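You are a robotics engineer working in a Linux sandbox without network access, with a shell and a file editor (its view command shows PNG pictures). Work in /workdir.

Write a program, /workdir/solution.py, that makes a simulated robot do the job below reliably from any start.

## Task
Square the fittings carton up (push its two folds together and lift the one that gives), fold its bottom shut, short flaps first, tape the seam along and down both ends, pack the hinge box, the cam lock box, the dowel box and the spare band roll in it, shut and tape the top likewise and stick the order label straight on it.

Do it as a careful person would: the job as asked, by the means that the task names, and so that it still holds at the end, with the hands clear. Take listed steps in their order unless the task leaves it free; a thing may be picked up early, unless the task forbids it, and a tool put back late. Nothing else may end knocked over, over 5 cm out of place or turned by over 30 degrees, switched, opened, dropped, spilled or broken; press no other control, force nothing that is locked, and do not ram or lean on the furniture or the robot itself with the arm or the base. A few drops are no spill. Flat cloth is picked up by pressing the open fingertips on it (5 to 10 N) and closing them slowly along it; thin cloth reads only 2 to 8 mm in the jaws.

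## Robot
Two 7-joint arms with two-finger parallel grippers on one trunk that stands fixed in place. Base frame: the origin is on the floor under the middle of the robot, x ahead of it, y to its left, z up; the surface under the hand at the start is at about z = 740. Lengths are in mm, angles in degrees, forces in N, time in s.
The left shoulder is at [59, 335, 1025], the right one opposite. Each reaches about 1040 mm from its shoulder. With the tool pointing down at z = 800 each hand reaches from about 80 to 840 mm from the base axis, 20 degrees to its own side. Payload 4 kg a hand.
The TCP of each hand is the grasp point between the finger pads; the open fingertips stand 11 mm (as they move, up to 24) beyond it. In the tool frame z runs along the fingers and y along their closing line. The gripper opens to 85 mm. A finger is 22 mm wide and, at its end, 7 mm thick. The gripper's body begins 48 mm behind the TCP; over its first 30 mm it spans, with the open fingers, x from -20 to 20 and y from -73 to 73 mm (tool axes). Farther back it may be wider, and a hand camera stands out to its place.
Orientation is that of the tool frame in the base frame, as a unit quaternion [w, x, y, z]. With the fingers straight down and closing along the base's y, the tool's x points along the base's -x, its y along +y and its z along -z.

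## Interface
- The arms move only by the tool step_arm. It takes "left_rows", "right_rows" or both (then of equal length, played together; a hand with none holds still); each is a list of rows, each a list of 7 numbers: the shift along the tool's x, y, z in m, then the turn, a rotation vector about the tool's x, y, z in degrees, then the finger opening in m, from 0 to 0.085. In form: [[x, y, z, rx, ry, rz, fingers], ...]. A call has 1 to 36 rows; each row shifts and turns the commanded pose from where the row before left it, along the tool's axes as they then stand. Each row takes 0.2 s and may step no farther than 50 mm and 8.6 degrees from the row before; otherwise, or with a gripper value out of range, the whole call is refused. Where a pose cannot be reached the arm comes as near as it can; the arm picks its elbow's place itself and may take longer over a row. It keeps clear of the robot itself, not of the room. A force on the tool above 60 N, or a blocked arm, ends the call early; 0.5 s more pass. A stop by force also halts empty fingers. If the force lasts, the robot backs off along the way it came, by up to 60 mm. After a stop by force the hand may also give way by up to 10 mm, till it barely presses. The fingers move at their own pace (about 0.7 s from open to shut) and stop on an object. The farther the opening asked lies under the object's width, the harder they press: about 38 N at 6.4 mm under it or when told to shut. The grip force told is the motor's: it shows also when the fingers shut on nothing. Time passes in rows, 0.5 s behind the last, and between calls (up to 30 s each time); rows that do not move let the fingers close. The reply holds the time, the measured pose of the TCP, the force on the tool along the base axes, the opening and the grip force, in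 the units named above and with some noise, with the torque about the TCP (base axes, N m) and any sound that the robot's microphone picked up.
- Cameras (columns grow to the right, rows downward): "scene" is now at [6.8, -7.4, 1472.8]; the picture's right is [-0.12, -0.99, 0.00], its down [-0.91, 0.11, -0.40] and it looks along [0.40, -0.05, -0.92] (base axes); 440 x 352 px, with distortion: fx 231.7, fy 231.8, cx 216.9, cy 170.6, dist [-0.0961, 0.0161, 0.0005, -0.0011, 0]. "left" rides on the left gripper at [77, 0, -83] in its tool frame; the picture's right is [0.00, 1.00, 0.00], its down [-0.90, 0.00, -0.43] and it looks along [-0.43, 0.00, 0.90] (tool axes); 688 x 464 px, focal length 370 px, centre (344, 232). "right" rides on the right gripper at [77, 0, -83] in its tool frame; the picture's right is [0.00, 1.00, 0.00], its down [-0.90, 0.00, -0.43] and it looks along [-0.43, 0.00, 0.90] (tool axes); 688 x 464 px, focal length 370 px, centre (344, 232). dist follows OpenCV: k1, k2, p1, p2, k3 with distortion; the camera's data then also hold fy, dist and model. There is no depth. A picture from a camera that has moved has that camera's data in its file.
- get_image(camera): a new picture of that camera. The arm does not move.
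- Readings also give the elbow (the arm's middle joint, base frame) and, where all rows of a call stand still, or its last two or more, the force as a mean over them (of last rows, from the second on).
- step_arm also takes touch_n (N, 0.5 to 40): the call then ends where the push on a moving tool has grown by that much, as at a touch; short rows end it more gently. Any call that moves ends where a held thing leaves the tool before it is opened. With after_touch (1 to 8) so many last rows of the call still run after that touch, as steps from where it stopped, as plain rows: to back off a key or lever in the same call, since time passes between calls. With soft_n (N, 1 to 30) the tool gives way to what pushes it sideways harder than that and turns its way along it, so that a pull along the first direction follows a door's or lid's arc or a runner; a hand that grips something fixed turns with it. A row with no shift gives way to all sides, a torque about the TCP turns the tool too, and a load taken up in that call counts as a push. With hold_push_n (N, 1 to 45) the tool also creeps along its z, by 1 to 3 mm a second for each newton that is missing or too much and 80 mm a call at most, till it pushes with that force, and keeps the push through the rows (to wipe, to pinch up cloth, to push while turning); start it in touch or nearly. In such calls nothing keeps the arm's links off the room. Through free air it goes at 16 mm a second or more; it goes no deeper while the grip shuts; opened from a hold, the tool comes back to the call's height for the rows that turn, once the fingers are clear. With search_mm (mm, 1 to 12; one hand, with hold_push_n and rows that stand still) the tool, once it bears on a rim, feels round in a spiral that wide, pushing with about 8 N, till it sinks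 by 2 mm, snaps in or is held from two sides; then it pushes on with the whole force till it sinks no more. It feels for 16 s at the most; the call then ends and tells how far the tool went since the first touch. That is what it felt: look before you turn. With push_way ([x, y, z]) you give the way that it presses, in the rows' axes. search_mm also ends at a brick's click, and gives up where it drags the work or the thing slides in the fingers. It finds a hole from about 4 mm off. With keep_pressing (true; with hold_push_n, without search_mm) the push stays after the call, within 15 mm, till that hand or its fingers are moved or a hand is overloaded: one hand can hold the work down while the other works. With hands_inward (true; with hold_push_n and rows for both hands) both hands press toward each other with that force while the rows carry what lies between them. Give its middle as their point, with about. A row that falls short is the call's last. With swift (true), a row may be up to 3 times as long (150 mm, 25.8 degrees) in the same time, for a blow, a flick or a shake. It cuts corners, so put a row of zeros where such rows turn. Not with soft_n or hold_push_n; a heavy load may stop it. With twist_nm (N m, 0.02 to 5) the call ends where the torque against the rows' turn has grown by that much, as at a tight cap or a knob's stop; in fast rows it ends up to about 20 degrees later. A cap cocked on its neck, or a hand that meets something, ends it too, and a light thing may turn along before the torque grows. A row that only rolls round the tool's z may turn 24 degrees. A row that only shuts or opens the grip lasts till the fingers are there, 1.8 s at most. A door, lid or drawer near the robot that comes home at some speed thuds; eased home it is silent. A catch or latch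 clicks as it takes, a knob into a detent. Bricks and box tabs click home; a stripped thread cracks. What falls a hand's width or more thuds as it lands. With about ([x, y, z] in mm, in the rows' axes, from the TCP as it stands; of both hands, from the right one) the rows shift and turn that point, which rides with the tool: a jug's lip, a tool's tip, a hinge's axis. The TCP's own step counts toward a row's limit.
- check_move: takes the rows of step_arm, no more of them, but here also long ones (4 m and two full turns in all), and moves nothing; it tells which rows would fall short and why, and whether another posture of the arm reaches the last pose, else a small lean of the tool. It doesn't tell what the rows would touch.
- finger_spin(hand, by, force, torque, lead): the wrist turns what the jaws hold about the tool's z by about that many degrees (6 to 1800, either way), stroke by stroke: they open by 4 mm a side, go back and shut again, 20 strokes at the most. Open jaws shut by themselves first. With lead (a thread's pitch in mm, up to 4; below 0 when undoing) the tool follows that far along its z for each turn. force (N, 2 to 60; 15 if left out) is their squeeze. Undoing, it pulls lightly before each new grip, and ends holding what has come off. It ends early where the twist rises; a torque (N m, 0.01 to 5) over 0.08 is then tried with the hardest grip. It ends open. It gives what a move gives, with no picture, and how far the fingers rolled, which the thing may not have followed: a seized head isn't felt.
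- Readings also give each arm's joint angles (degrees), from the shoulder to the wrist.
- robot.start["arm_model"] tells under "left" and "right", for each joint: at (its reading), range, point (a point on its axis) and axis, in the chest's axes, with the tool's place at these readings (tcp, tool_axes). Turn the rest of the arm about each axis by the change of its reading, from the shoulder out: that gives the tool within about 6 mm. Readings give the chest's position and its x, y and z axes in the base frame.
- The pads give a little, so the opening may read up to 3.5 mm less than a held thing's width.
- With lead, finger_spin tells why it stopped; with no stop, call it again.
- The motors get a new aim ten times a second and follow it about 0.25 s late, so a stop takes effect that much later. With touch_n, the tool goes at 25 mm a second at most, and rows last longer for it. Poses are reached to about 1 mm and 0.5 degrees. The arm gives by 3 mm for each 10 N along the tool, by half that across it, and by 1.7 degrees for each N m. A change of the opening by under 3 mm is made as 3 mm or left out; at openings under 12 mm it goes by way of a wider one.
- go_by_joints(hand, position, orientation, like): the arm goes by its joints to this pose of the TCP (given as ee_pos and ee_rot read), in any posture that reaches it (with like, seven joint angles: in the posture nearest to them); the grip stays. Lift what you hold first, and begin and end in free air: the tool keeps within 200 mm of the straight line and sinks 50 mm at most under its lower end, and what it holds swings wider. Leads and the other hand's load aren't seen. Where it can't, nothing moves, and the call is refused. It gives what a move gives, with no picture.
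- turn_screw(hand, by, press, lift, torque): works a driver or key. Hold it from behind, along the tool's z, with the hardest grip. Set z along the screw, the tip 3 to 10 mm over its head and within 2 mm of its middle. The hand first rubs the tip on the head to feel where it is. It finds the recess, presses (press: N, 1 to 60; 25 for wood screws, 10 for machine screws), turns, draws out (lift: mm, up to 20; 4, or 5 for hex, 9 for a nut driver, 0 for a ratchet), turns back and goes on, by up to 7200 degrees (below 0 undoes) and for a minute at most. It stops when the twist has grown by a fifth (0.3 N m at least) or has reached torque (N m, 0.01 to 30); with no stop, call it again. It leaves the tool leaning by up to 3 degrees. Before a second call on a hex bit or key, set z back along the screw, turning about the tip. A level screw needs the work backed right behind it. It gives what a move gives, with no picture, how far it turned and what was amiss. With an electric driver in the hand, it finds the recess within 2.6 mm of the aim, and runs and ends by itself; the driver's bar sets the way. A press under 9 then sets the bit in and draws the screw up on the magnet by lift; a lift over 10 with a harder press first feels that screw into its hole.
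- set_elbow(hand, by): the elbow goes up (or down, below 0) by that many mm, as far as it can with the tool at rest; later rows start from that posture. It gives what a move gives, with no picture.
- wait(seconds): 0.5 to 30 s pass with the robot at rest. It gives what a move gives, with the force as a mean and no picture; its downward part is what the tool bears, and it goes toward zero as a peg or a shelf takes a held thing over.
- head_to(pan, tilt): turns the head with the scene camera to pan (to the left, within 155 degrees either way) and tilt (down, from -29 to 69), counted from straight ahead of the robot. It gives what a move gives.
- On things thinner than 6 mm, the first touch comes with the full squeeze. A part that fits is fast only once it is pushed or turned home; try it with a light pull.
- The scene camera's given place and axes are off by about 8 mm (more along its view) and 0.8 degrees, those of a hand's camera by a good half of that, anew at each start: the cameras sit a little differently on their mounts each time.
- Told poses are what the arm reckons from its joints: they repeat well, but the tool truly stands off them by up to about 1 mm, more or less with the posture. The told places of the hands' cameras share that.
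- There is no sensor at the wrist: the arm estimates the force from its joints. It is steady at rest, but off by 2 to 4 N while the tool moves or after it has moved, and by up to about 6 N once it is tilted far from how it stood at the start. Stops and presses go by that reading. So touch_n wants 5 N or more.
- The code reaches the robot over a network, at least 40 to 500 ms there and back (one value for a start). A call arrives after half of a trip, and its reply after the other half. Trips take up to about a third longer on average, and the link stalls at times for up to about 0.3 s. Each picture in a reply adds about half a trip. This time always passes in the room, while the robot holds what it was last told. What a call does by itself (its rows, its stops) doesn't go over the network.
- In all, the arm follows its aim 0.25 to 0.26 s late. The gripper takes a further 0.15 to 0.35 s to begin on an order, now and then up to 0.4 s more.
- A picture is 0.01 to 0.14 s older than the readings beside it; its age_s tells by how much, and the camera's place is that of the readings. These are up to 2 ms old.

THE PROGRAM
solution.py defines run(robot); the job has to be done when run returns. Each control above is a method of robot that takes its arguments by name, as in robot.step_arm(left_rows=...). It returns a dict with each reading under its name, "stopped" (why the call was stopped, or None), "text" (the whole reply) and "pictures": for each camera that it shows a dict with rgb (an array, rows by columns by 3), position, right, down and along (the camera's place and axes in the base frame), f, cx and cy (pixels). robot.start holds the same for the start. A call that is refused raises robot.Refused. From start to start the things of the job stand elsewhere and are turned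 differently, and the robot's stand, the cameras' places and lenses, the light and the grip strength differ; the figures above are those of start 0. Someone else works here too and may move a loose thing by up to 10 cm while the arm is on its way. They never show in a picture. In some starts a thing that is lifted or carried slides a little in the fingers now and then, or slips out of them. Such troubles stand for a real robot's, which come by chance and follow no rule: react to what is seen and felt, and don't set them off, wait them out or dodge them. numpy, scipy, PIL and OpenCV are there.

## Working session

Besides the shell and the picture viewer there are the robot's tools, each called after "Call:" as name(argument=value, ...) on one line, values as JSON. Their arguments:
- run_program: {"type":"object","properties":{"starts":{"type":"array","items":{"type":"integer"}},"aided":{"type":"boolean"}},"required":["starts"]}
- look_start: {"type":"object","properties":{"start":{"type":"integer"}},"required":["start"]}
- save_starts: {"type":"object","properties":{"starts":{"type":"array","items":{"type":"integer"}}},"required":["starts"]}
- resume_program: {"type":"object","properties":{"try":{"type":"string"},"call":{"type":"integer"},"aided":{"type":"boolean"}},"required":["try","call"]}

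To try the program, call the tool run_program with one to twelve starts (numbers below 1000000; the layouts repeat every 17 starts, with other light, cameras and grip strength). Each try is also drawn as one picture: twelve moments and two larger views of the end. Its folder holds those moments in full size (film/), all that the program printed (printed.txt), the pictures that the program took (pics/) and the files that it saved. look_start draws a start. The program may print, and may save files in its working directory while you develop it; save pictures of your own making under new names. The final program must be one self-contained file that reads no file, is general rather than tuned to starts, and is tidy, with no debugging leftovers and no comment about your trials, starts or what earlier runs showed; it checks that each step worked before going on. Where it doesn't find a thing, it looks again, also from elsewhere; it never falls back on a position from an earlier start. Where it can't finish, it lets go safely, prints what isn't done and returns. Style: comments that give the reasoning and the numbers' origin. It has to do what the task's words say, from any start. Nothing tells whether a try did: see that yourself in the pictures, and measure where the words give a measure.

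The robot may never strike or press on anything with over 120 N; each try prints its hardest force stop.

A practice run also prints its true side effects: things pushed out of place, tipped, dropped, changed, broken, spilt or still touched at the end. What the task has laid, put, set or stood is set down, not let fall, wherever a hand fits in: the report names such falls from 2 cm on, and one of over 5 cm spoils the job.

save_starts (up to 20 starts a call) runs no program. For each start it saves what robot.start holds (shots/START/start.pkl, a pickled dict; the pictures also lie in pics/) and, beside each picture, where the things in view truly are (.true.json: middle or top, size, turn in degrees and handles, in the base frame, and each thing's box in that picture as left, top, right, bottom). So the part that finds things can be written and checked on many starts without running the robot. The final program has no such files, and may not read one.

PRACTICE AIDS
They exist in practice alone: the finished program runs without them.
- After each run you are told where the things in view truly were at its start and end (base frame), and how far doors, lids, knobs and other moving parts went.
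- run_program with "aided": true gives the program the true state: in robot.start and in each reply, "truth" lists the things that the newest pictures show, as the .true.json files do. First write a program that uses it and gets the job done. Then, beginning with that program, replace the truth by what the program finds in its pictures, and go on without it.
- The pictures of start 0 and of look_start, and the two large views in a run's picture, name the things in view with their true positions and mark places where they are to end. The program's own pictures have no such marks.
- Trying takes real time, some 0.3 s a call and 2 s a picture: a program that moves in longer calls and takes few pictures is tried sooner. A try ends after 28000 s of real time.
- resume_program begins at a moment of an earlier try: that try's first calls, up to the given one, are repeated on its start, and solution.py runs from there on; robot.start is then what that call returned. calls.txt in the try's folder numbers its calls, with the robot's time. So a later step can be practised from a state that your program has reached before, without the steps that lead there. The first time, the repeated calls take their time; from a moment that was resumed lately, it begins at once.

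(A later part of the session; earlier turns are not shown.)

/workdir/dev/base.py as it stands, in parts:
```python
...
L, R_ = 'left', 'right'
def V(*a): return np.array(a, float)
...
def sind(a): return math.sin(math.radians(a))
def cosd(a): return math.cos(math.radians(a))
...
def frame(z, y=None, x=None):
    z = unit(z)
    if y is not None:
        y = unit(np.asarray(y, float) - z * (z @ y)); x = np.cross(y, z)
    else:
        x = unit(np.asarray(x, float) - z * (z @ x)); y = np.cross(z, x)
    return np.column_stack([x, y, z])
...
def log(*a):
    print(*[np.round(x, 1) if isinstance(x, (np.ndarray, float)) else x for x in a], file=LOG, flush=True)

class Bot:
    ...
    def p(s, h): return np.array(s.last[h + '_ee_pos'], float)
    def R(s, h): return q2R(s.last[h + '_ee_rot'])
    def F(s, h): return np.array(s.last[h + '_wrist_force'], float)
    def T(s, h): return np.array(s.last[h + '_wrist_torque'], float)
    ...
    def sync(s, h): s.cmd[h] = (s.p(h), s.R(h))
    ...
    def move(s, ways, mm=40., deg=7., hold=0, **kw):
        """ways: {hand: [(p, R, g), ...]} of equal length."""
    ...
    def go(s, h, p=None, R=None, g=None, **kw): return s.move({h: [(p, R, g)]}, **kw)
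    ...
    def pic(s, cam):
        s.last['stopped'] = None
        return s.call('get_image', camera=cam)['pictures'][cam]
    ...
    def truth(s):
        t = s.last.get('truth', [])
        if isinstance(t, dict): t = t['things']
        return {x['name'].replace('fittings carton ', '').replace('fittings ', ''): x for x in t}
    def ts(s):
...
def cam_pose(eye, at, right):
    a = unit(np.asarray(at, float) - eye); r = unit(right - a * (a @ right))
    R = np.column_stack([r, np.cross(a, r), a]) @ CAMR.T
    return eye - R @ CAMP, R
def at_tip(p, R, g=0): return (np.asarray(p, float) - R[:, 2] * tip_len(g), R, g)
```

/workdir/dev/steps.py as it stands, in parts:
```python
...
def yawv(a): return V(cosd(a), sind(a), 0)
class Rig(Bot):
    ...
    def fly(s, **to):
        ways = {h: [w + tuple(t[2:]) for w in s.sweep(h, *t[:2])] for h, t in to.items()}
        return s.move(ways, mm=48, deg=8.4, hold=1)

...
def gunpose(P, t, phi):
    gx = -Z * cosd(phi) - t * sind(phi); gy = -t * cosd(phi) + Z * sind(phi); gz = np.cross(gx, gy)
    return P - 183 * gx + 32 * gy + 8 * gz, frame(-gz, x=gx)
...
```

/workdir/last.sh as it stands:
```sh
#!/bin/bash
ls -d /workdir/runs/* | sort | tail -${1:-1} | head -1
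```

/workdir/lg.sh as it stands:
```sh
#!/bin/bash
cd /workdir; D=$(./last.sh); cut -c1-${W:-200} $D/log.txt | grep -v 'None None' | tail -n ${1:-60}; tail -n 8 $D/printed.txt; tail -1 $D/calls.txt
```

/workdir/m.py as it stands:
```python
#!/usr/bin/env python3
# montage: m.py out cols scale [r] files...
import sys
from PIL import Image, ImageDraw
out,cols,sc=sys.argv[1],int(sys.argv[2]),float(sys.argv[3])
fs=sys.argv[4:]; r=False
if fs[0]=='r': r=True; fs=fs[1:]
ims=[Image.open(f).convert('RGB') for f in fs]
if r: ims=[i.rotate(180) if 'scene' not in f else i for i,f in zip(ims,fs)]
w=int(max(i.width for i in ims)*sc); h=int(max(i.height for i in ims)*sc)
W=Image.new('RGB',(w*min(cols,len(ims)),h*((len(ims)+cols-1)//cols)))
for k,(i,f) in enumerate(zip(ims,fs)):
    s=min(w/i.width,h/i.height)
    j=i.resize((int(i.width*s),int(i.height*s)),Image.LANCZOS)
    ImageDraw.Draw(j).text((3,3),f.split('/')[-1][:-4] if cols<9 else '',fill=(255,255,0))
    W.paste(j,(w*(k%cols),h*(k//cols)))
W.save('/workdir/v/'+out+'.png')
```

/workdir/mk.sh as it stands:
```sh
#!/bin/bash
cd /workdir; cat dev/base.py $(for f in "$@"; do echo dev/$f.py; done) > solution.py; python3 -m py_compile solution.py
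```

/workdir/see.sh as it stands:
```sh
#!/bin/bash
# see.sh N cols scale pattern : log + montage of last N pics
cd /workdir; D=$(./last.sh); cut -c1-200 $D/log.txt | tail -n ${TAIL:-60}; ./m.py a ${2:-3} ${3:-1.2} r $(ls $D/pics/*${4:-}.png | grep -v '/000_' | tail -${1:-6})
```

Call:
resume_program(try="023_start10", call=78, aided=true)

```text
start 10: the program ran to its end; ended at 221 s after 12 calls; force stops 0; side effects: pk carton back bottom is still touched; pk carton front bottom is still touched; pk gun is still touched; picture: runs/024_start10/film.png
truly, at the start (base frame, mm): fittings carton middle [565.0, 115.0, 742.0], turned -90.0 degrees; hinge box middle [520.0, 476.0, 757.0], turned -166.0 degrees; fittings carton inside top [523.0, 115.0, 818.0], turned -90.0 degrees; cam lock box middle [757.0, 216.0, 755.0], turned 80.0 degrees; dowel box middle [703.0, 437.0, 756.0], turned 179.0 degrees; spare band roll middle [425.0, 279.0, 751.0], turned -145.0 degrees; order label middle [602.0, -400.0, 815.0], turned -90.0 degrees; fittings carton back bottom flap middle [479.0, -35.0, 751.0], turned to 0.0 degrees (shut 90.0, open 0.0); fittings carton back wall middle [565.0, -35.0, 751.0], turned to 178.0 degrees (shut 90.0, open 0.0); fittings carton left bottom flap middle [483.0, 150.0, 748.0], turned to 0.0 degrees (shut 90.0, open 0.0); red tape gun middle [588.0, -245.0, 769.0], turned 0.0 degrees; fittings carton back top flap middle [651.0, -35.0, 751.0], turned to 0.0 degrees (shut 90.0, open 0.0); fittings carton left wall middle [565.0, 150.0, 748.0], turned to 2.0 degrees (shut 90.0, open 0.0); fittings carton front bottom flap middle [479.0, 115.0, 742.0], turned to 0.0 degrees (shut 90.0, open 0.0); fittings carton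 left top flap middle [647.0, 150.0, 748.0], turned to 0.0 degrees (shut 90.0, open 0.0); fittings carton front top flap middle [651.0, 115.0, 742.0], turned to 0.0 degrees (shut 90.0, open 0.0)
truly, at the end (base frame, mm): fittings carton middle [553.0, 19.0, 864.0], turned -28.0 degrees; hinge box middle [520.0, 476.0, 757.0], turned -166.0 degrees; fittings carton inside top [589.0, 87.0, 906.0], turned -28.0 degrees; cam lock box middle [757.0, 216.0, 755.0], turned 80.0 degrees; dowel box middle [703.0, 437.0, 756.0], turned 179.0 degrees; spare band roll middle [425.0, 279.0, 751.0], turned -145.0 degrees; order label middle [602.0, -400.0, 815.0], turned -90.0 degrees; fittings carton left bottom flap middle [522.0, 124.0, 908.0], turned to 90.0 degrees (shut 90.0, open 0.0); red tape gun middle [776.0, -13.0, 1084.0], turned 65.0 degrees; fittings carton left wall middle [487.0, 141.0, 864.0], turned to 92.2 degrees (shut 90.0, open 0.0); fittings carton back bottom flap middle [602.0, 124.0, 912.0], turned to 90.3 degrees (shut 90.0, open 0.0); fittings carton front bottom flap middle [570.0, 53.0, 912.0], turned to 90.3 degrees (shut 90.0, open 0.0); fittings carton back wall middle [620.0, 157.0, 864.0], turned to 87.8 degrees (shut 90.0, open 0.0); fittings carton right bottom flap middle [650.0, 52.0, 908.0], turned to 90.0 degrees (shut 90.0, open 0.0); fittings carton left top flap middle [487.0, 141.0, 781.0], turned to -0.0 degrees (shut 90.0, open 0.0); fittings carton front top flap middle [553.0, 20.0, 778.0], turned to 1.8 degrees (shut 90.0, open 0.0)
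truly, parts that move: fittings carton back bottom flap turns from 90 (shut) to 0 (open) degrees: 0 at the start, 0 to 90.3 on the way, 90.3 at the end; fittings carton back wall turns from 90 (shut) to 0 (open) degrees: 178 at the start, 87.6 to 178 on the way, 87.8 at the end; fittings carton left bottom flap turns from 90 (shut) to 0 (open) degrees: 0 at the start, 0 to 95.8 on the way, 90 at the end; fittings carton back top flap turns from 90 (shut) to 0 (open) degrees: 0 at the start, 0 to 4.9 on the way, 0.8 at the end; fittings carton left wall turns from 90 (shut) to 0 (open) degrees: 2 at the start, 2 to 92.4 on the way, 92.2 at the end; fittings carton front bottom flap turns from 90 (shut) to 0 (open) degrees: 0 at the start, 0 to 90.5 on the way, 90.3 at the end; fittings carton left top flap turns from 90 (shut) to 0 (open) degrees: 0 at the start, 0 to 0 on the way, -0 at the end; fittings carton front top flap turns from 90 (shut) to 0 (open) degrees: 0 at the start, -2.1 to 2.8 on the way, 1.8 at the end
```

```bash
cd /workdir; ./lg.sh; TAIL=0 ./see.sh 2 2 1
```

```text
3 l l[516 126 1021] e[0 0 -1] F[1 -1 -0] q[-19 37 -73 88 42 71 150] r[493 -77 1061] e[-0 1 -1] F[1 -0 0] q[-48 34 -79 110 -7 28 -123] | 552,19,864 y-28 t90 W 92 92 87 B 88 88 53 52 T 0 . . 0
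4 hold l[518 124 933] e[1 -1 13] F[-6 2 28] r[493 -78 1061] e[-1 0 -2] F[1 -0 0] | 552,19,864 y-28 t90 W 92 . 87 B 90 90 90 90 T 0 . 1 0
10 gun l[518 124 933] e[1 -1 13] F[-6 2 28] q[-16 42 -68 97 49 60 143] r[756 -12 1126] e[0 -0 -1] F[1 -1 -4] q[-28 80 -90 80 -1 10 -99] | 552,19,864 y-28 t90 W 92 . 87 B 90 90 90 90 T 0 . . 0
{'name': 'red tape gun', 'centre': [776.0, -13.0, 1084.0], 'size': [307.0, 125.0, 58.0], 'yaw': 65.0, 'tilt': 91, 'foot_top_z': [930.0, 1239.0], 'handles': [[760.0, -7.0, 1178.0]]}
90 220.9 s get_image
```

View /workdir/v/a.png

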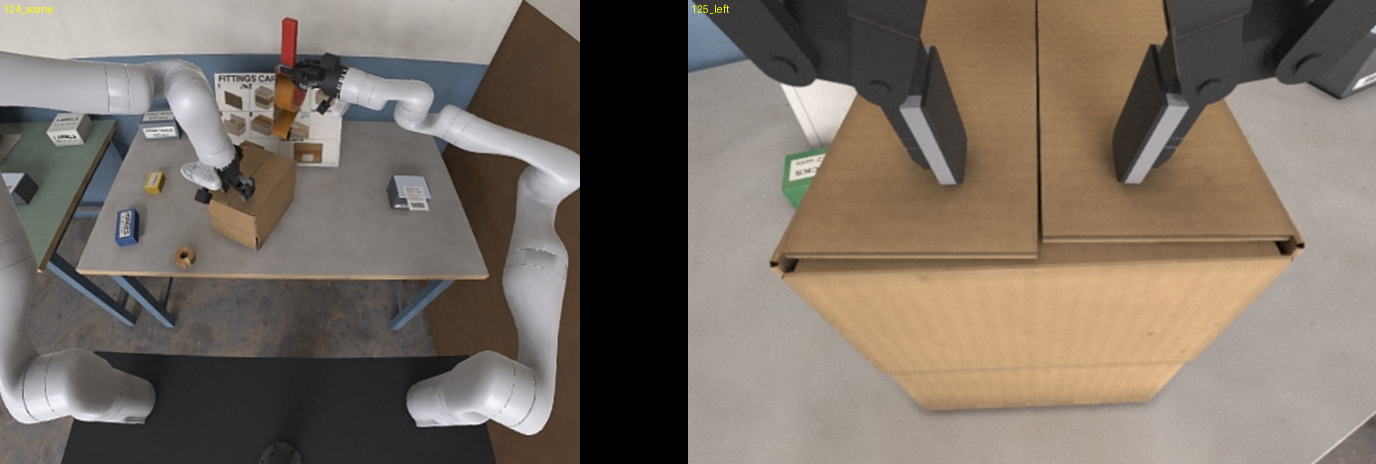

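```bash
cd /workdir; cat > dev/e1.py <<'EOF'
def run(robot):
    b = Rig(robot); b.grip[L] = 56
    B = V(586, 88, 864); u = yawv(-28); w = np.cross(Z, u); top = B + 49.5 * Z
    b.cmd[L] = (b.p(L) - V(1, -1, 13), b.R(L))
    t = -u
    def G(s, h, phi=0): return gunpose(top + s * u + h * Z, t, phi)
    def st(tag): b.st(tag, [R_]); log('     T', b.T(R_), b.last.get('sound'), b.last['right_opening'], b.F(L))
    b.go(R_, *G(145, -50), mm=15, hold=1); st('near')
    b.go(R_, *G(125.5, -50), mm=4, hold=2); st('touch')
    b.go(R_, *G(114, -50), mm=4, hold=5); st('press')
    b.go(R_, *G(114, -25), mm=5, hold=1); st('up')
    b.go(R_, *G(114, -2), mm=5, hold=1); st('up')
    b.go(R_, *G(112, 6), mm=3, hold=1); st('corner')
    b.go(R_, *G(100, 7), mm=3, hold=1); st('corner')
    b.go(R_, *G(70, 7), mm=5, hold=1); st('top')
    b.go(R_, *G(30, 7), mm=5, hold=1); st('top'); b.pic('scene'); b.pic('right')
    log(list(b.truth()), b.truth().get('red tape gun'))
EOF
./mk.sh arm steps e1
```

```text
(no output)
```

Call:
resume_program(try="024_start10", call=90, aided=true)

```text
start 10: the program ran to its end; ended at 240 s after 11 calls; force stops 0; side effects: pk carton back bottom is still touched; pk carton front bottom is still touched; picture: runs/025_start10/film.png
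truly, at the start (base frame, mm): fittings carton middle [565.0, 115.0, 742.0], turned -90.0 degrees; hinge box middle [520.0, 476.0, 757.0], turned -166.0 degrees; fittings carton inside top [523.0, 115.0, 818.0], turned -90.0 degrees; cam lock box middle [757.0, 216.0, 755.0], turned 80.0 degrees; dowel box middle [703.0, 437.0, 756.0], turned 179.0 degrees; spare band roll middle [425.0, 279.0, 751.0], turned -145.0 degrees; order label middle [602.0, -400.0, 815.0], turned -90.0 degrees; fittings carton back bottom flap middle [479.0, -35.0, 751.0], turned to 0.0 degrees (shut 90.0, open 0.0); fittings carton back wall middle [565.0, -35.0, 751.0], turned to 178.0 degrees (shut 90.0, open 0.0); fittings carton left bottom flap middle [483.0, 150.0, 748.0], turned to 0.0 degrees (shut 90.0, open 0.0); red tape gun middle [588.0, -245.0, 769.0], turned 0.0 degrees; fittings carton back top flap middle [651.0, -35.0, 751.0], turned to 0.0 degrees (shut 90.0, open 0.0); fittings carton left wall middle [565.0, 150.0, 748.0], turned to 2.0 degrees (shut 90.0, open 0.0); fittings carton front bottom flap middle [479.0, 115.0, 742.0], turned to 0.0 degrees (shut 90.0, open 0.0); fittings carton left top flap middle [647.0, 150.0, 748.0], turned to 0.0 degrees (shut 90.0, open 0.0); fittings carton front top flap middle [651.0, 115.0, 742.0], turned to 0.0 degrees (shut 90.0, open 0.0)
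truly, at the end (base frame, mm): fittings carton middle [553.0, 19.0, 864.0], turned -28.0 degrees; hinge box middle [520.0, 476.0, 757.0], turned -166.0 degrees; fittings carton inside top [589.0, 87.0, 906.0], turned -28.0 degrees; cam lock box middle [757.0, 216.0, 755.0], turned 80.0 degrees; dowel box middle [703.0, 437.0, 756.0], turned 179.0 degrees; spare band roll middle [425.0, 279.0, 751.0], turned -145.0 degrees; order label middle [602.0, -401.0, 815.0], turned -90.0 degrees; fittings carton left bottom flap middle [522.0, 124.0, 908.0], turned to 89.6 degrees (shut 90.0, open 0.0); fittings carton left wall middle [487.0, 141.0, 864.0], turned to 92.1 degrees (shut 90.0, open 0.0); fittings carton back bottom flap middle [602.0, 124.0, 913.0], turned to 88.2 degrees (shut 90.0, open 0.0); fittings carton front bottom flap middle [570.0, 53.0, 914.0], turned to 87.8 degrees (shut 90.0, open 0.0); fittings carton back wall middle [620.0, 157.0, 864.0], turned to 87.9 degrees (shut 90.0, open 0.0); fittings carton right bottom flap middle [650.0, 52.0, 908.0], turned to 89.6 degrees (shut 90.0, open 0.0); fittings carton left top flap middle [487.0, 141.0, 782.0], turned to -0.0 degrees (shut 90.0, open 0.0); fittings carton front top flap middle [553.0, 20.0, 778.0], turned to 1.8 degrees (shut 90.0, open 0.0); fittings carton right wall middle [685.0, 36.0, 864.0], turned to 92.1 degrees (shut 90.0, open 0.0)
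truly, parts that move: fittings carton back bottom flap turns from 90 (shut) to 0 (open) degrees: 0 at the start, 0 to 90.3 on the way, 88.2 at the end; fittings carton back wall turns from 90 (shut) to 0 (open) degrees: 178 at the start, 87.8 to 178 on the way, 87.9 at the end; fittings carton left bottom flap turns from 90 (shut) to 0 (open) degrees: 0 at the start, 0 to 90 on the way, 89.6 at the end; fittings carton back top flap turns from 90 (shut) to 0 (open) degrees: 0 at the start, 0 to 0 on the way, 0 at the end; fittings carton left wall turns from 90 (shut) to 0 (open) degrees: 2 at the start, 2 to 92.2 on the way, 92.1 at the end; fittings carton front bottom flap turns from 90 (shut) to 0 (open) degrees: 0 at the start, 0 to 90.3 on the way, 87.8 at the end; fittings carton left top flap turns from 90 (shut) to 0 (open) degrees: 0 at the start, 0 to 0 on the way, -0 at the end; fittings carton front top flap turns from 90 (shut) to 0 (open) degrees: 0 at the start, 0 to 1.9 on the way, 1.8 at the end
```

```bash
cd /workdir; W=600 ./lg.sh | sed 's/ W .*//'; TAIL=0 ./see.sh 2 2 1
```

```text
1 near r[738 -2 1047] e[-1 0 1] F[2 -1 0] | 553,19,864 y-28 t90
     T [-0.1  0.1  0.8] None 0.0 [-3.5  0.4  8.1]
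2 touch r[721 7 1047] e[-0 0 0] F[2 -1 -0] | 553,19,864 y-28 t90
     T [-0.1  0.2  0.6] None 0.0 [-3.5  0.3  8.1]
3 press r[711 13 1047] e[-0 0 0] F[2 -1 0] | 553,19,864 y-28 t90
     T [-0.1  0.2  0.8] None 0.0 [-3.5  0.3  8.1]
4 up r[711 13 1073] e[-0 0 1] F[1 -1 0] | 553,19,864 y-28 t90
     T [-0.2  0.2  0.6] None 0.0 [-3.4  0.3  8.1]
5 up r[711 13 1095] e[-0 0 1] F[1 -1 0] | 553,19,864 y-28 t90
     T [-0.1  0.2  0.7] None 0.0 [-3.4  0.3  8. ]
6 corner r[709 14 1103] e[-0 0 0] F[1 -1 -0] | 553,19,864 y-28 t90
     T [0.  0.1 0.6] None 0.0 [-3.4  0.4  8.1]
7 corner r[699 19 1104] e[0 0 1] F[2 -1 -1] | 553,19,864 y-28 t90
     T [-0.1  0.1  0.7] None 0.0 [-3.4  0.4  8.1]
8 top r[673 33 1104] e[0 0 1] F[2 -2 -0] | 553,19,864 y-28 t90
     T [-0.   0.1  0.8] None 0.0 [-3.3  0.2  8.1]
9 top r[637 52 1105] e[-0 0 1] F[2 -1 1] | 553,19,864 y-28 t90
     T [-0.2  0.2  0.7] None 0.0 [-3.3  0.3  8.1]
['carton', 'hinge box', 'inside', 'cam lock box', 'dowel box', 'spare band roll', 'order label', 'left bottom flap', 'left wall', 'back bottom flap', 'front bottom flap', 'back wall', 'right bottom flap', 'left top flap', 'front top flap', 'right wall'] None
101 240.2 s get_image
```

View /workdir/v/a.png

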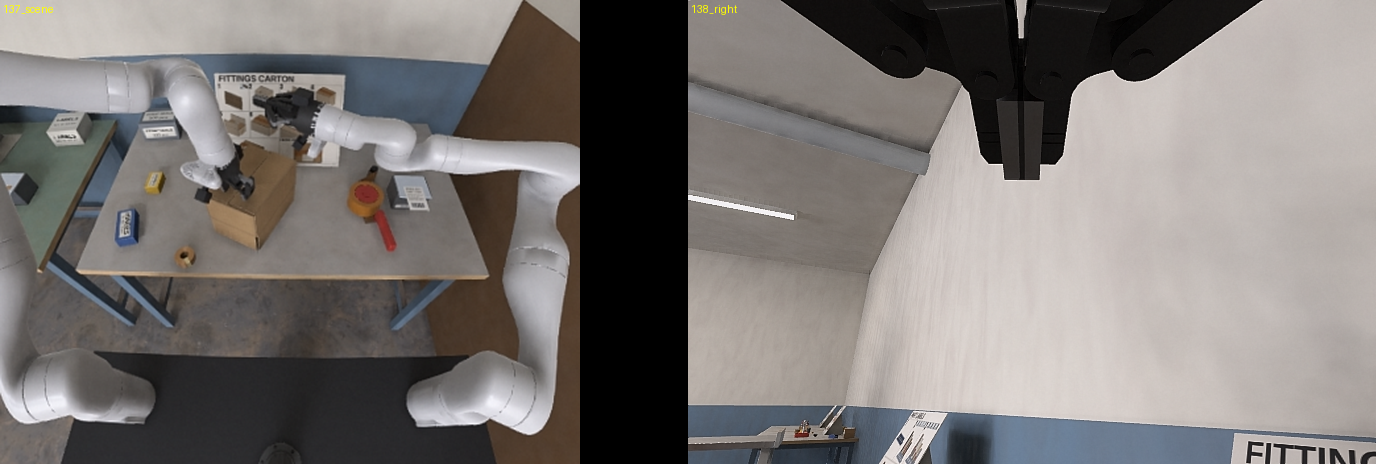

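```bash
cd /workdir; tail -n 24 runs/025_start10/calls.txt | head -14; tail -n 13 runs/024_start10/calls.txt; cat runs/025_start10/printed.txt; ls runs/025_start10/film runs/025_start10/pics
```

```text
78 189.6 s get_image
79 191.9 s step_arm
80 193.0 s step_arm
81 197.1 s step_arm
82 200.8 s step_arm
83 204.9 s step_arm
84 207.6 s step_arm
85 209.0 s step_arm
86 211.2 s step_arm
87 214.7 s step_arm
88 221.2 s step_arm
89 221.3 s get_image
90 221.6 s get_image
91 223.4 s step_arm
78 189.6 s get_image
79 191.9 s step_arm
80 193.0 s step_arm
81 197.1 s step_arm
82 200.8 s step_arm
83 204.9 s step_arm
84 207.6 s step_arm
85 209.0 s step_arm
86 211.2 s step_arm
87 214.8 s step_arm
88 220.5 s step_arm
89 220.7 s get_image
90 220.9 s get_image
runs/025_start10/film:
00_189s.png
01_189s.png
02_201s.png
03_201s.png
04_215s.png
05_215s.png
06_228s.png
07_228s.png
08_240s.png
09_240s.png
10_240s.png
11_240s.png

runs/025_start10/pics:
126_left.json
126_left.png
137_scene.json
137_scene.png
138_right.json
138_right.png
```

```bash
cd /workdir; ./m.py a 3 1.0 runs/025_start10/film/0{2,4,6}*.png; ls runs/024_start10/film
```

```text
00_131s.png
01_141s.png
02_148s.png
03_158s.png
04_166s.png
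05_176s.png
06_187s.png
07_197s.png
08_208s.png
09_220s.png
10_221s.png
11_221s.png
```

View /workdir/v/a.png

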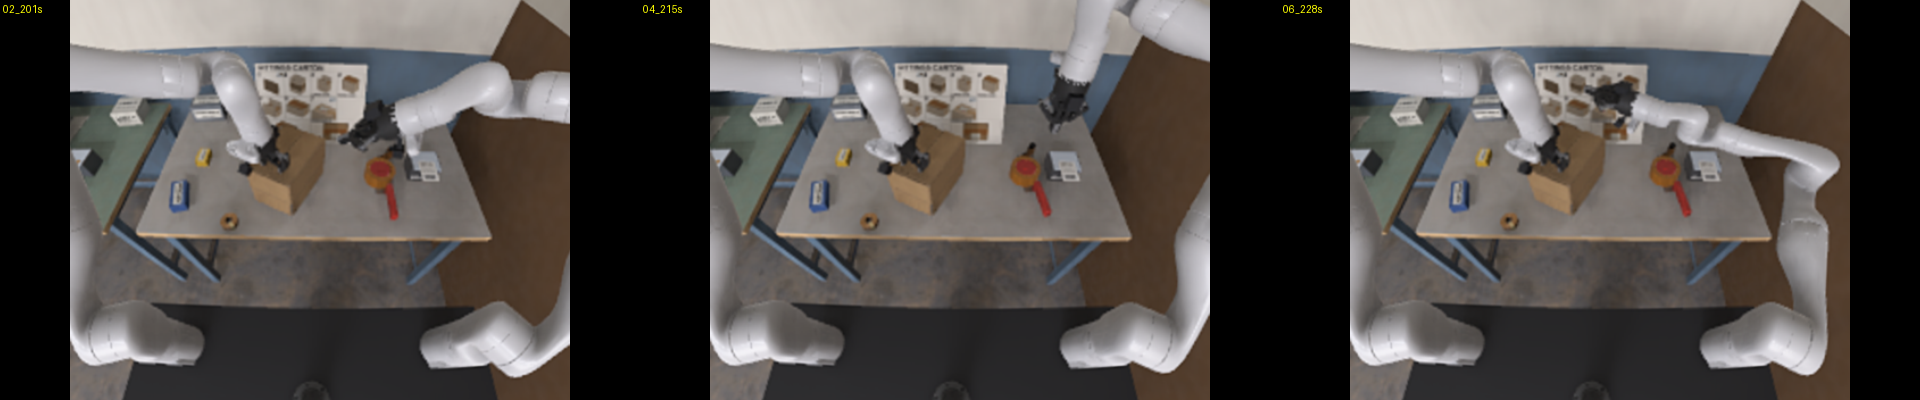

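```bash
cd /workdir
cat > dev/e1.py <<'EOF'
def run(robot):
    b = Rig(robot)
    B = V(586, 88, 864); u = yawv(-28); w = np.cross(Z, u); top = B + 49.5 * Z
    def gun(tag):
        g = b.truth().get('red tape gun', {}); log(tag, g.get('centre'), g.get('yaw'), g.get('tilt'), b.last['right_opening'], b.last['right_grip_force'], b.F(R_), b.T(R_))
    b.go(R_, b.cmd[R_][0] + V(0, -120, 60))
    RL = frame(-Z * cosd(12) + u * sind(12), x=-u)
    b.go(L, b.cmd[L][0] + V(0, 30, 60))
    b.fly(left=at_tip(top - 75 * u + 90 * Z, RL, 56))
    b.go(L, *at_tip(top - 75 * u - 9 * Z, RL, 56), mm=8, hold=2); b.st('hold')
    H = V(546, -262, 769); Rg = frame(-Z, x=X)
    b.fly(right=(H + 250 * Z, Rg, 50)); b.pic('right'); gun('over')
    b.go(R_, H + 60 * Z); b.go(R_, H + 8 * Z, mm=20); gun('down'); b.go(R_, g=0, hold=4); gun('grip')
    for dz in (30, 100, 330): b.go(R_, H + dz * Z, mm=20, hold=1); gun('lift')
    t = -u
    def G(s, h, phi=0): return gunpose(top + s * u + h * Z, t, phi)
    def st(tag): b.st(tag, [R_]); log('     T', b.T(R_), b.last.get('sound'), b.last['right_opening'], b.F(L))
    b.fly(right=G(165, 30)); gun('flown')
    b.go(R_, *G(145, -50), mm=15, hold=1); st('near')
    b.go(R_, *G(125.5, -50), mm=4, hold=2); st('touch')
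    b.go(R_, *G(114, -50), mm=4, hold=5); st('press')
    b.go(R_, *G(114, -25), mm=5, hold=1); st('up')
    b.go(R_, *G(114, -2), mm=5, hold=1); st('up')
    b.go(R_, *G(112, 6), mm=3, hold=1); st('corner')
    b.go(R_, *G(100, 7), mm=3, hold=1); st('corner')
    b.go(R_, *G(70, 7), mm=5, hold=1); st('top')
    b.go(R_, *G(30, 7), mm=5, hold=1); st('top'); b.pic('scene'); b.pic('right'); gun('end')
    log(list(b.truth()))
EOF
./mk.sh arm steps e1
```

```text
(no output)
```

Call:
resume_program(try="023_start10", call=78, aided=true)

```text
start 10: the program ran to its end; ended at 242 s after 24 calls; force stops 0; side effects: pk carton back bottom is still touched; pk carton front bottom is still touched; pk gun is still touched; picture: runs/026_start10/film.png
truly, at the start (base frame, mm): fittings carton middle [565.0, 115.0, 742.0], turned -90.0 degrees; hinge box middle [520.0, 476.0, 757.0], turned -166.0 degrees; fittings carton inside top [523.0, 115.0, 818.0], turned -90.0 degrees; cam lock box middle [757.0, 216.0, 755.0], turned 80.0 degrees; dowel box middle [703.0, 437.0, 756.0], turned 179.0 degrees; spare band roll middle [425.0, 279.0, 751.0], turned -145.0 degrees; order label middle [602.0, -400.0, 815.0], turned -90.0 degrees; fittings carton back bottom flap middle [479.0, -35.0, 751.0], turned to 0.0 degrees (shut 90.0, open 0.0); fittings carton back wall middle [565.0, -35.0, 751.0], turned to 178.0 degrees (shut 90.0, open 0.0); fittings carton left bottom flap middle [483.0, 150.0, 748.0], turned to 0.0 degrees (shut 90.0, open 0.0); red tape gun middle [588.0, -245.0, 769.0], turned 0.0 degrees; fittings carton back top flap middle [651.0, -35.0, 751.0], turned to 0.0 degrees (shut 90.0, open 0.0); fittings carton left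 wall middle [565.0, 150.0, 748.0], turned to 2.0 degrees (shut 90.0, open 0.0); fittings carton front bottom flap middle [479.0, 115.0, 742.0], turned to 0.0 degrees (shut 90.0, open 0.0); fittings carton left top flap middle [647.0, 150.0, 748.0], turned to 0.0 degrees (shut 90.0, open 0.0); fittings carton front top flap middle [651.0, 115.0, 742.0], turned to 0.0 degrees (shut 90.0, open 0.0)
truly, at the end (base frame, mm): fittings carton middle [552.0, 19.0, 864.0], turned -28.0 degrees; hinge box middle [520.0, 476.0, 757.0], turned -166.0 degrees; fittings carton inside top [588.0, 87.0, 906.0], turned -28.0 degrees; cam lock box middle [757.0, 216.0, 755.0], turned 80.0 degrees; dowel box middle [703.0, 437.0, 756.0], turned 179.0 degrees; spare band roll middle [425.0, 279.0, 751.0], turned -145.0 degrees; order label middle [602.0, -400.0, 815.0], turned -90.0 degrees; fittings carton left bottom flap middle [522.0, 124.0, 908.0], turned to 90.0 degrees (shut 90.0, open 0.0); fittings carton left wall middle [487.0, 141.0, 864.0], turned to 92.1 degrees (shut 90.0, open 0.0); red tape gun middle [680.0, 38.0, 1068.0], turned -18.0 degrees; fittings carton back bottom flap middle [602.0, 124.0, 912.0], turned to 90.3 degrees (shut 90.0, open 0.0); fittings carton front bottom flap middle [570.0, 53.0, 912.0], turned to 90.3 degrees (shut 90.0, open 0.0); fittings carton back wall middle [620.0, 158.0, 864.0], turned to 87.9 degrees (shut 90.0, open 0.0); fittings carton right bottom flap middle [650.0, 52.0, 908.0], turned to 90.0 degrees (shut 90.0, open 0.0); fittings carton left top flap middle [487.0, 141.0, 781.0], turned to -0.0 degrees (shut 90.0, open 0.0); fittings carton front top flap middle [553.0, 20.0, 778.0], turned to 1.7 degrees (shut 90.0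, open 0.0)
truly, parts that move: fittings carton back bottom flap turns from 90 (shut) to 0 (open) degrees: 0 at the start, 0 to 90.3 on the way, 90.3 at the end; fittings carton back wall turns from 90 (shut) to 0 (open) degrees: 178 at the start, 87.8 to 178 on the way, 87.9 at the end; fittings carton left bottom flap turns from 90 (shut) to 0 (open) degrees: 0 at the start, 0 to 90 on the way, 90 at the end; fittings carton back top flap turns from 90 (shut) to 0 (open) degrees: 0 at the start, 0 to 0 on the way, 0 at the end; fittings carton left wall turns from 90 (shut) to 0 (open) degrees: 2 at the start, 2 to 92.2 on the way, 92.1 at the end; fittings carton front bottom flap turns from 90 (shut) to 0 (open) degrees: 0 at the start, 0 to 90.3 on the way, 90.3 at the end; fittings carton left top flap turns from 90 (shut) to 0 (open) degrees: 0 at the start, 0 to 0 on the way, -0 at the end; fittings carton front top flap turns from 90 (shut) to 0 (open) degrees: 0 at the start, 0 to 1.9 on the way, 1.7 at the end
```

```bash
cd /workdir; W=600 ./lg.sh | sed 's/ W .*//'; TAIL=0 ./see.sh 2 2 1
```

```text
4 hold l[517 124 934] e[0 -1 11] F[-6 1 21] r[494 -78 1061] e[-0 -0 -1] F[1 -1 0] | 552,19,864 y-28 t90
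down [588.0, -245.0, 769.0] 0.0 0 49.6 0.1 [0.1 0.4 0.4] [-0.1  0.1  0.1]
grip [588.0, -242.0, 769.0] 0.0 0 22.0 28.9 [0.4 0.  0.2] [-0.2  0.1  0.1]
lift [588.0, -242.0, 790.0] 0.0 1 22.0 28.7 [ 1.1 -0.6 -3.7] [-0.   0.5  0. ]
lift [589.0, -243.0, 860.0] 0.0 1 22.0 28.4 [ 0.3  0.3 -3.9] [-0.1  0.3  0.1]
lift [589.0, -244.0, 1090.0] 0.0 1 22.0 28.9 [ 1.3 -0.1 -5. ] [-0.   0.5 -0. ]
flown [777.0, -11.0, 1081.0] 67.0 94 22.0 29.0 [ 2.2 -0.7 -4.2] [-0.2  0.2  0.8]
14 near r[738 -2 1046] e[-0 0 -1] F[1 -1 -4] | 553,19,864 y-28 t90
     T [-0.2  0.3  0.6] None 22.0 [-4.2  0.4 19.8]
15 touch r[722 8 1046] e[0 1 -0] F[3 -2 -4] | 553,19,864 y-28 t90
     T [-0.2 -0.   0.7] None 22.0 [-4.2  0.4 19.8]
16 press r[714 10 1046] e[3 -2 -0] F[5 -3 -4] | 553,19,864 y-28 t90
     T [-0.6 -0.6  0.5] None 22.4 [-4.3  0.4 20. ]
17 up r[714 10 1071] e[3 -2 -1] F[4 -4 -4] | 553,19,864 y-28 t90
     T [-0.4 -0.4  0.5] None 22.4 [-4.3  0.4 19.9]
18 up r[714 11 1094] e[3 -2 -1] F[5 -3 -4] | 552,19,864 y-28 t90
     T [-0.5 -0.5  0.5] None 22.4 [-4.3  0.4 19.9]
19 corner r[712 12 1105] e[2 -1 2] F[5 -2 -1] | 552,19,864 y-28 t90
     T [-0.4 -0.3  0.6] None 22.4 [-4.1  0.4 19.8]
20 corner r[703 16 1107] e[4 -3 3] F[7 -4 0] | 552,19,864 y-28 t90
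     T [-0.5 -0.6  0.7] None 23.2 [-4.2  0.3 19.7]
21 top r[677 30 1109] e[5 -4 5] F[8 -4 4] | 552,19,864 y-28 t90
     T [-0.6 -0.8  0.7] None 26.8 [-4.1  0.4 19.8]
22 top r[642 48 1106] e[6 -4 2] F[8 -6 -0] | 552,19,864 y-28 t90
     T [-0.8 -1.   0.7] None 32.4 [-4.4  0.5 19.9]
end [680.0, 38.0, 1068.0] -18.0 94 32.4 29.3 [ 8.5 -5.9 -0.1] [-0.8 -1.   0.7]
['carton', 'hinge box', 'inside', 'cam lock box', 'dowel box', 'spare band roll', 'order label', 'left bottom flap', 'left wall', 'red tape gun', 'back bottom flap', 'front bottom flap', 'back wall', 'right bottom flap', 'left top flap', 'front top flap']
102 241.9 s get_image
```

View /workdir/v/a.png

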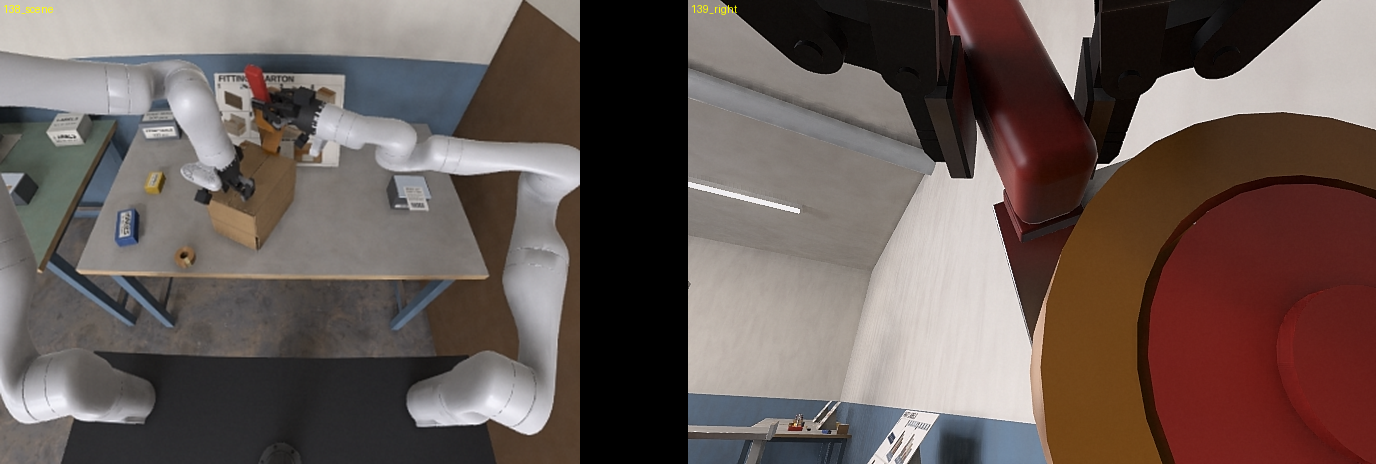

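```bash
cd /workdir; tail -n 14 runs/026_start10/calls.txt | head -8; cat > dev/e1.py <<'EOF'
def run(robot):
    b = Rig(robot); b.grip[L] = 56
    B = V(586, 88, 864); u = yawv(-28); w = np.cross(Z, u); top = B + 49.5 * Z
    log(b.F(L)); t = -u
    def G(s, h, phi=0): return gunpose(top + s * u + h * Z, t, phi)
    def st(tag): b.st(tag, [R_]); log('     T', b.T(R_), b.last.get('sound'), b.last['right_opening'], b.F(L))
    b.sync(R_); b.go(L, b.p(L) - 6 * Z)
    for h in (0, 15, 30, 45, 60, 75):
        b.go(R_, *G(122, h), mm=5, hold=2); st('up%d' % h)
    b.pic('scene')
    b.go(L, b.p(L) + 60 * Z, g=85); b.go(L, b.p(L) + 100 * w + 40 * Z)
    b.fly(left=cam_pose(top + 60 * u + 190 * w + 80 * Z, top + 115 * u + 10 * Z, -u)); b.pic('left'); st('look')
EOF
./mk.sh arm steps e1
```

```text
89 214.1 s step_arm
90 217.4 s step_arm
91 223.1 s step_arm
92 225.2 s step_arm
93 227.3 s step_arm
94 229.6 s step_arm
95 231.5 s step_arm
96 233.4 s step_arm
```

Call:
resume_program(try="026_start10", call=95, aided=true)

```text
start 10: the program ran to its end; ended at 254 s after 12 calls; force stops 0; side effects: pk gun is still touched; picture: runs/027_start10/film.png
truly, at the start (base frame, mm): fittings carton middle [565.0, 115.0, 742.0], turned -90.0 degrees; hinge box middle [520.0, 476.0, 757.0], turned -166.0 degrees; fittings carton inside top [523.0, 115.0, 818.0], turned -90.0 degrees; cam lock box middle [757.0, 216.0, 755.0], turned 80.0 degrees; dowel box middle [703.0, 437.0, 756.0], turned 179.0 degrees; spare band roll middle [425.0, 279.0, 751.0], turned -145.0 degrees; order label middle [602.0, -400.0, 815.0], turned -90.0 degrees; fittings carton back bottom flap middle [479.0, -35.0, 751.0], turned to 0.0 degrees (shut 90.0, open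 0.0); fittings carton back wall middle [565.0, -35.0, 751.0], turned to 178.0 degrees (shut 90.0, open 0.0); fittings carton left bottom flap middle [483.0, 150.0, 748.0], turned to 0.0 degrees (shut 90.0, open 0.0); red tape gun middle [588.0, -245.0, 769.0], turned 0.0 degrees; fittings carton back top flap middle [651.0, -35.0, 751.0], turned to 0.0 degrees (shut 90.0, open 0.0); fittings carton left wall middle [565.0, 150.0, 748.0], turned to 2.0 degrees (shut 90.0, open 0.0); fittings carton front bottom flap middle [479.0, 115.0, 742.0], turned to 0.0 degrees (shut 90.0, open 0.0); fittings carton left top flap middle [647.0, 150.0, 748.0], turned to 0.0 degrees (shut 90.0, open 0.0); fittings carton front top flap middle [651.0, 115.0, 742.0], turned to 0.0 degrees (shut 90.0, open 0.0)
truly, at the end (base frame, mm): fittings carton middle [552.0, 19.0, 864.0], turned -28.0 degrees; hinge box middle [520.0, 476.0, 757.0], turned -166.0 degrees; fittings carton inside top [588.0, 87.0, 906.0], turned -28.0 degrees; cam lock box middle [757.0, 216.0, 755.0], turned 80.0 degrees; dowel box middle [703.0, 437.0, 756.0], turned 179.0 degrees; spare band roll middle [425.0, 279.0, 751.0], turned -145.0 degrees; order label middle [602.0, -400.0, 815.0], turned -90.0 degrees; red tape gun middle [737.0, 9.0, 1129.0], turned 105.0 degrees; fittings carton back wall middle [619.0, 158.0, 864.0], turned to 87.8 degrees (shut 90.0, open 0.0); fittings carton back bottom flap middle [601.0, 124.0, 912.0], turned to 89.9 degrees (shut 90.0, open 0.0); fittings carton right bottom flap middle [650.0, 52.0, 908.0], turned to 89.7 degrees (shut 90.0, open 0.0); fittings carton right wall middle [684.0, 36.0, 864.0], turned to 92.2 degrees (shut 90.0, open 0.0); fittings carton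 front bottom flap middle [570.0, 53.0, 912.0], turned to 89.9 degrees (shut 90.0, open 0.0); fittings carton left bottom flap middle [521.0, 125.0, 908.0], turned to 89.7 degrees (shut 90.0, open 0.0); fittings carton left wall middle [487.0, 141.0, 864.0], turned to 92.2 degrees (shut 90.0, open 0.0); fittings carton front top flap middle [552.0, 20.0, 778.0], turned to 1.5 degrees (shut 90.0, open 0.0)
truly, parts that move: fittings carton back bottom flap turns from 90 (shut) to 0 (open) degrees: 0 at the start, 0 to 90.3 on the way, 89.9 at the end; fittings carton back wall turns from 90 (shut) to 0 (open) degrees: 178 at the start, 87.8 to 178 on the way, 87.8 at the end; fittings carton left bottom flap turns from 90 (shut) to 0 (open) degrees: 0 at the start, 0 to 90 on the way, 89.7 at the end; fittings carton back top flap turns from 90 (shut) to 0 (open) degrees: 0 at the start, 0 to 0 on the way, 0 at the end; fittings carton left wall turns from 90 (shut) to 0 (open) degrees: 2 at the start, 2 to 92.2 on the way, 92.2 at the end; fittings carton front bottom flap turns from 90 (shut) to 0 (open) degrees: 0 at the start, 0 to 90.3 on the way, 89.9 at the end; fittings carton left top flap turns from 90 (shut) to 0 (open) degrees: 0 at the start, 0 to 0 on the way, -0 at the end; fittings carton front top flap turns from 90 (shut) to 0 (open) degrees: 0 at the start, 0 to 1.9 on the way, 1.5 at the end
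```

```bash
cd /workdir; W=600 ./lg.sh | sed 's/ W .*//'; TAIL=0 ./see.sh 2 2 1
```

```text
[-4.3  0.4 19.9]
2 up0 r[718 9 1099] e[-1 0 3] F[5 -2 -2] | 552,19,864 y-28 t90
     T [-0.4 -0.3  0.6] None 22.4 [-7.7  2.3 29.8]
3 up15 r[715 11 1112] e[-3 2 1] F[2 -1 -4] | 553,19,864 y-28 t90
     T [-0.   0.3  0.7] None 22.0 [-7.7  2.2 29.9]
4 up30 r[716 11 1127] e[-2 2 0] F[2 -1 -4] | 553,19,864 y-28 t90
     T [-0.1  0.2  0.6] None 22.0 [-7.8  2.3 29.9]
5 up45 r[717 11 1142] e[-1 2 0] F[2 -0 -3] | 553,19,864 y-28 t90
     T [-0.3  0.3  0.7] None 22.0 [-7.7  2.2 29.8]
6 up60 r[717 11 1156] e[-2 2 -0] F[1 -1 -3] | 553,19,864 y-28 t90
     T [-0.4  0.3  0.7] None 22.0 [-7.6  2.1 29.7]
7 up75 r[717 10 1172] e[-1 2 1] F[2 -1 -4] | 553,19,864 y-28 t90
     T [-0.1  0.3  0.7] None 22.0 [-7.6  2.1 29.8]
sweep cost left 115.2
12 look r[718 10 1172] e[-0 1 0] F[1 -1 -5] | 552,19,864 y-28 t90
     T [-0.   0.2  0.6] None 22.0 [-1.1  2.3 -1.7]
107 253.8 s get_image
```

View /workdir/v/a.png

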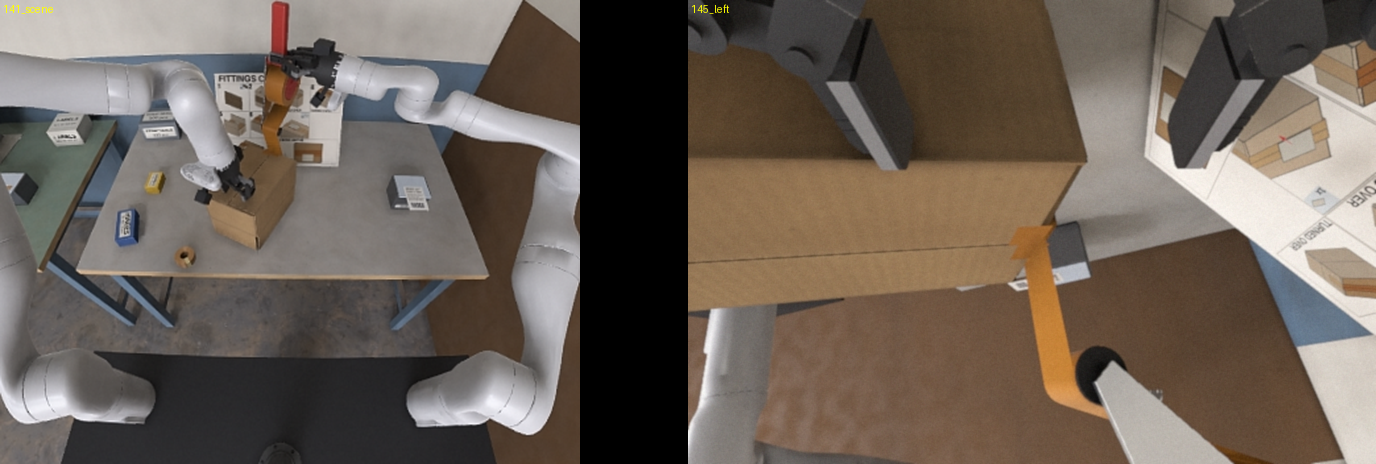

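```bash
cd /workdir
cat > dev/e1.py <<'EOF'
def run(robot):
    b = Rig(robot); b.grip[L] = 56
    B = V(586, 88, 864); u = yawv(-28); w = np.cross(Z, u); top = B + 49.5 * Z
    t = -u
    def G(s, h, phi=0): return gunpose(top + s * u + h * Z, t, phi)
    def st(tag):
        F, T = b.F(R_), b.T(R_)
        log(b.n, tag, 'Fu %.1f Fw %.1f Fz %.1f Tw %.2f Tu %.2f' % (F @ u, F @ w, F[2], T @ w, T @ u), 'e', b.p(R_) - b.cmd[R_][0], b.last['right_opening'], [l for l in b.last['text'].split('\n') if 'sound' in l.lower() or 'hear' in l.lower()], b.ts()[:50])
    b.sync(R_); b.cmd[L] = (b.p(L) - V(0, -1, 11), b.R(L))
    b.move({R_: [G(116, -5), G(118, 8), G(116, 15), G(105, 14)]}, mm=4, hold=1); st('corner')
    b.go(R_, *G(98, 8), mm=4, hold=1); st('top')
    b.go(R_, *G(70, 8), mm=5, hold=1); st('top')
    b.go(R_, *G(40, 8), mm=5, hold=1); st('top')
    b.go(L, b.p(L) + 50 * Z); b.go(L, b.p(L) + 110 * w + 20 * Z)
    RL = frame(-Z * cosd(45) - w * sind(45), x=-w)
    b.fly(left=at_tip(top + 75 * w + 50 * Z, RL, 60))
    b.go(L, *at_tip(top + 53 * w + 20 * Z, RL, 60)); b.go(L, *at_tip(top + 53 * w - 2 * Z, RL, 60), mm=6, hold=1); b.st('side', q=True); b.pic('left')
    for s, phi in ((0, 10), (-40, 25), (-80, 40), (-105, 47)):
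        b.go(R_, *G(s, 8, phi), mm=5, deg=2.5, hold=1); st('top%d' % s)
    b.pic('left')
    b.move({R_: [G(-116, 9, 47), G(-123, 3, 47), G(-122, -8, 47)]}, mm=4, hold=1); st('corner')
    b.go(R_, *G(-118, -30, 47), mm=4, hold=1); st('wall')
    b.go(R_, *G(-118, -55, 47), mm=4, hold=1); st('wall'); b.pic('scene')
    for phi, d in ((40, 0), (35, 3), (30, 5), (25, 8), (20, 10), (12, 14)):
        b.go(R_, *G(-120 - d, -55, phi), mm=4, deg=2, hold=2); st('tilt%d' % phi)
    b.pic('scene')
    b.go(R_, *G(-170, -40, 20), mm=5, hold=1); st('away'); b.pic('scene'); b.st('q', q=True)
EOF
./mk.sh arm steps e1
```

```text
(no output)
```

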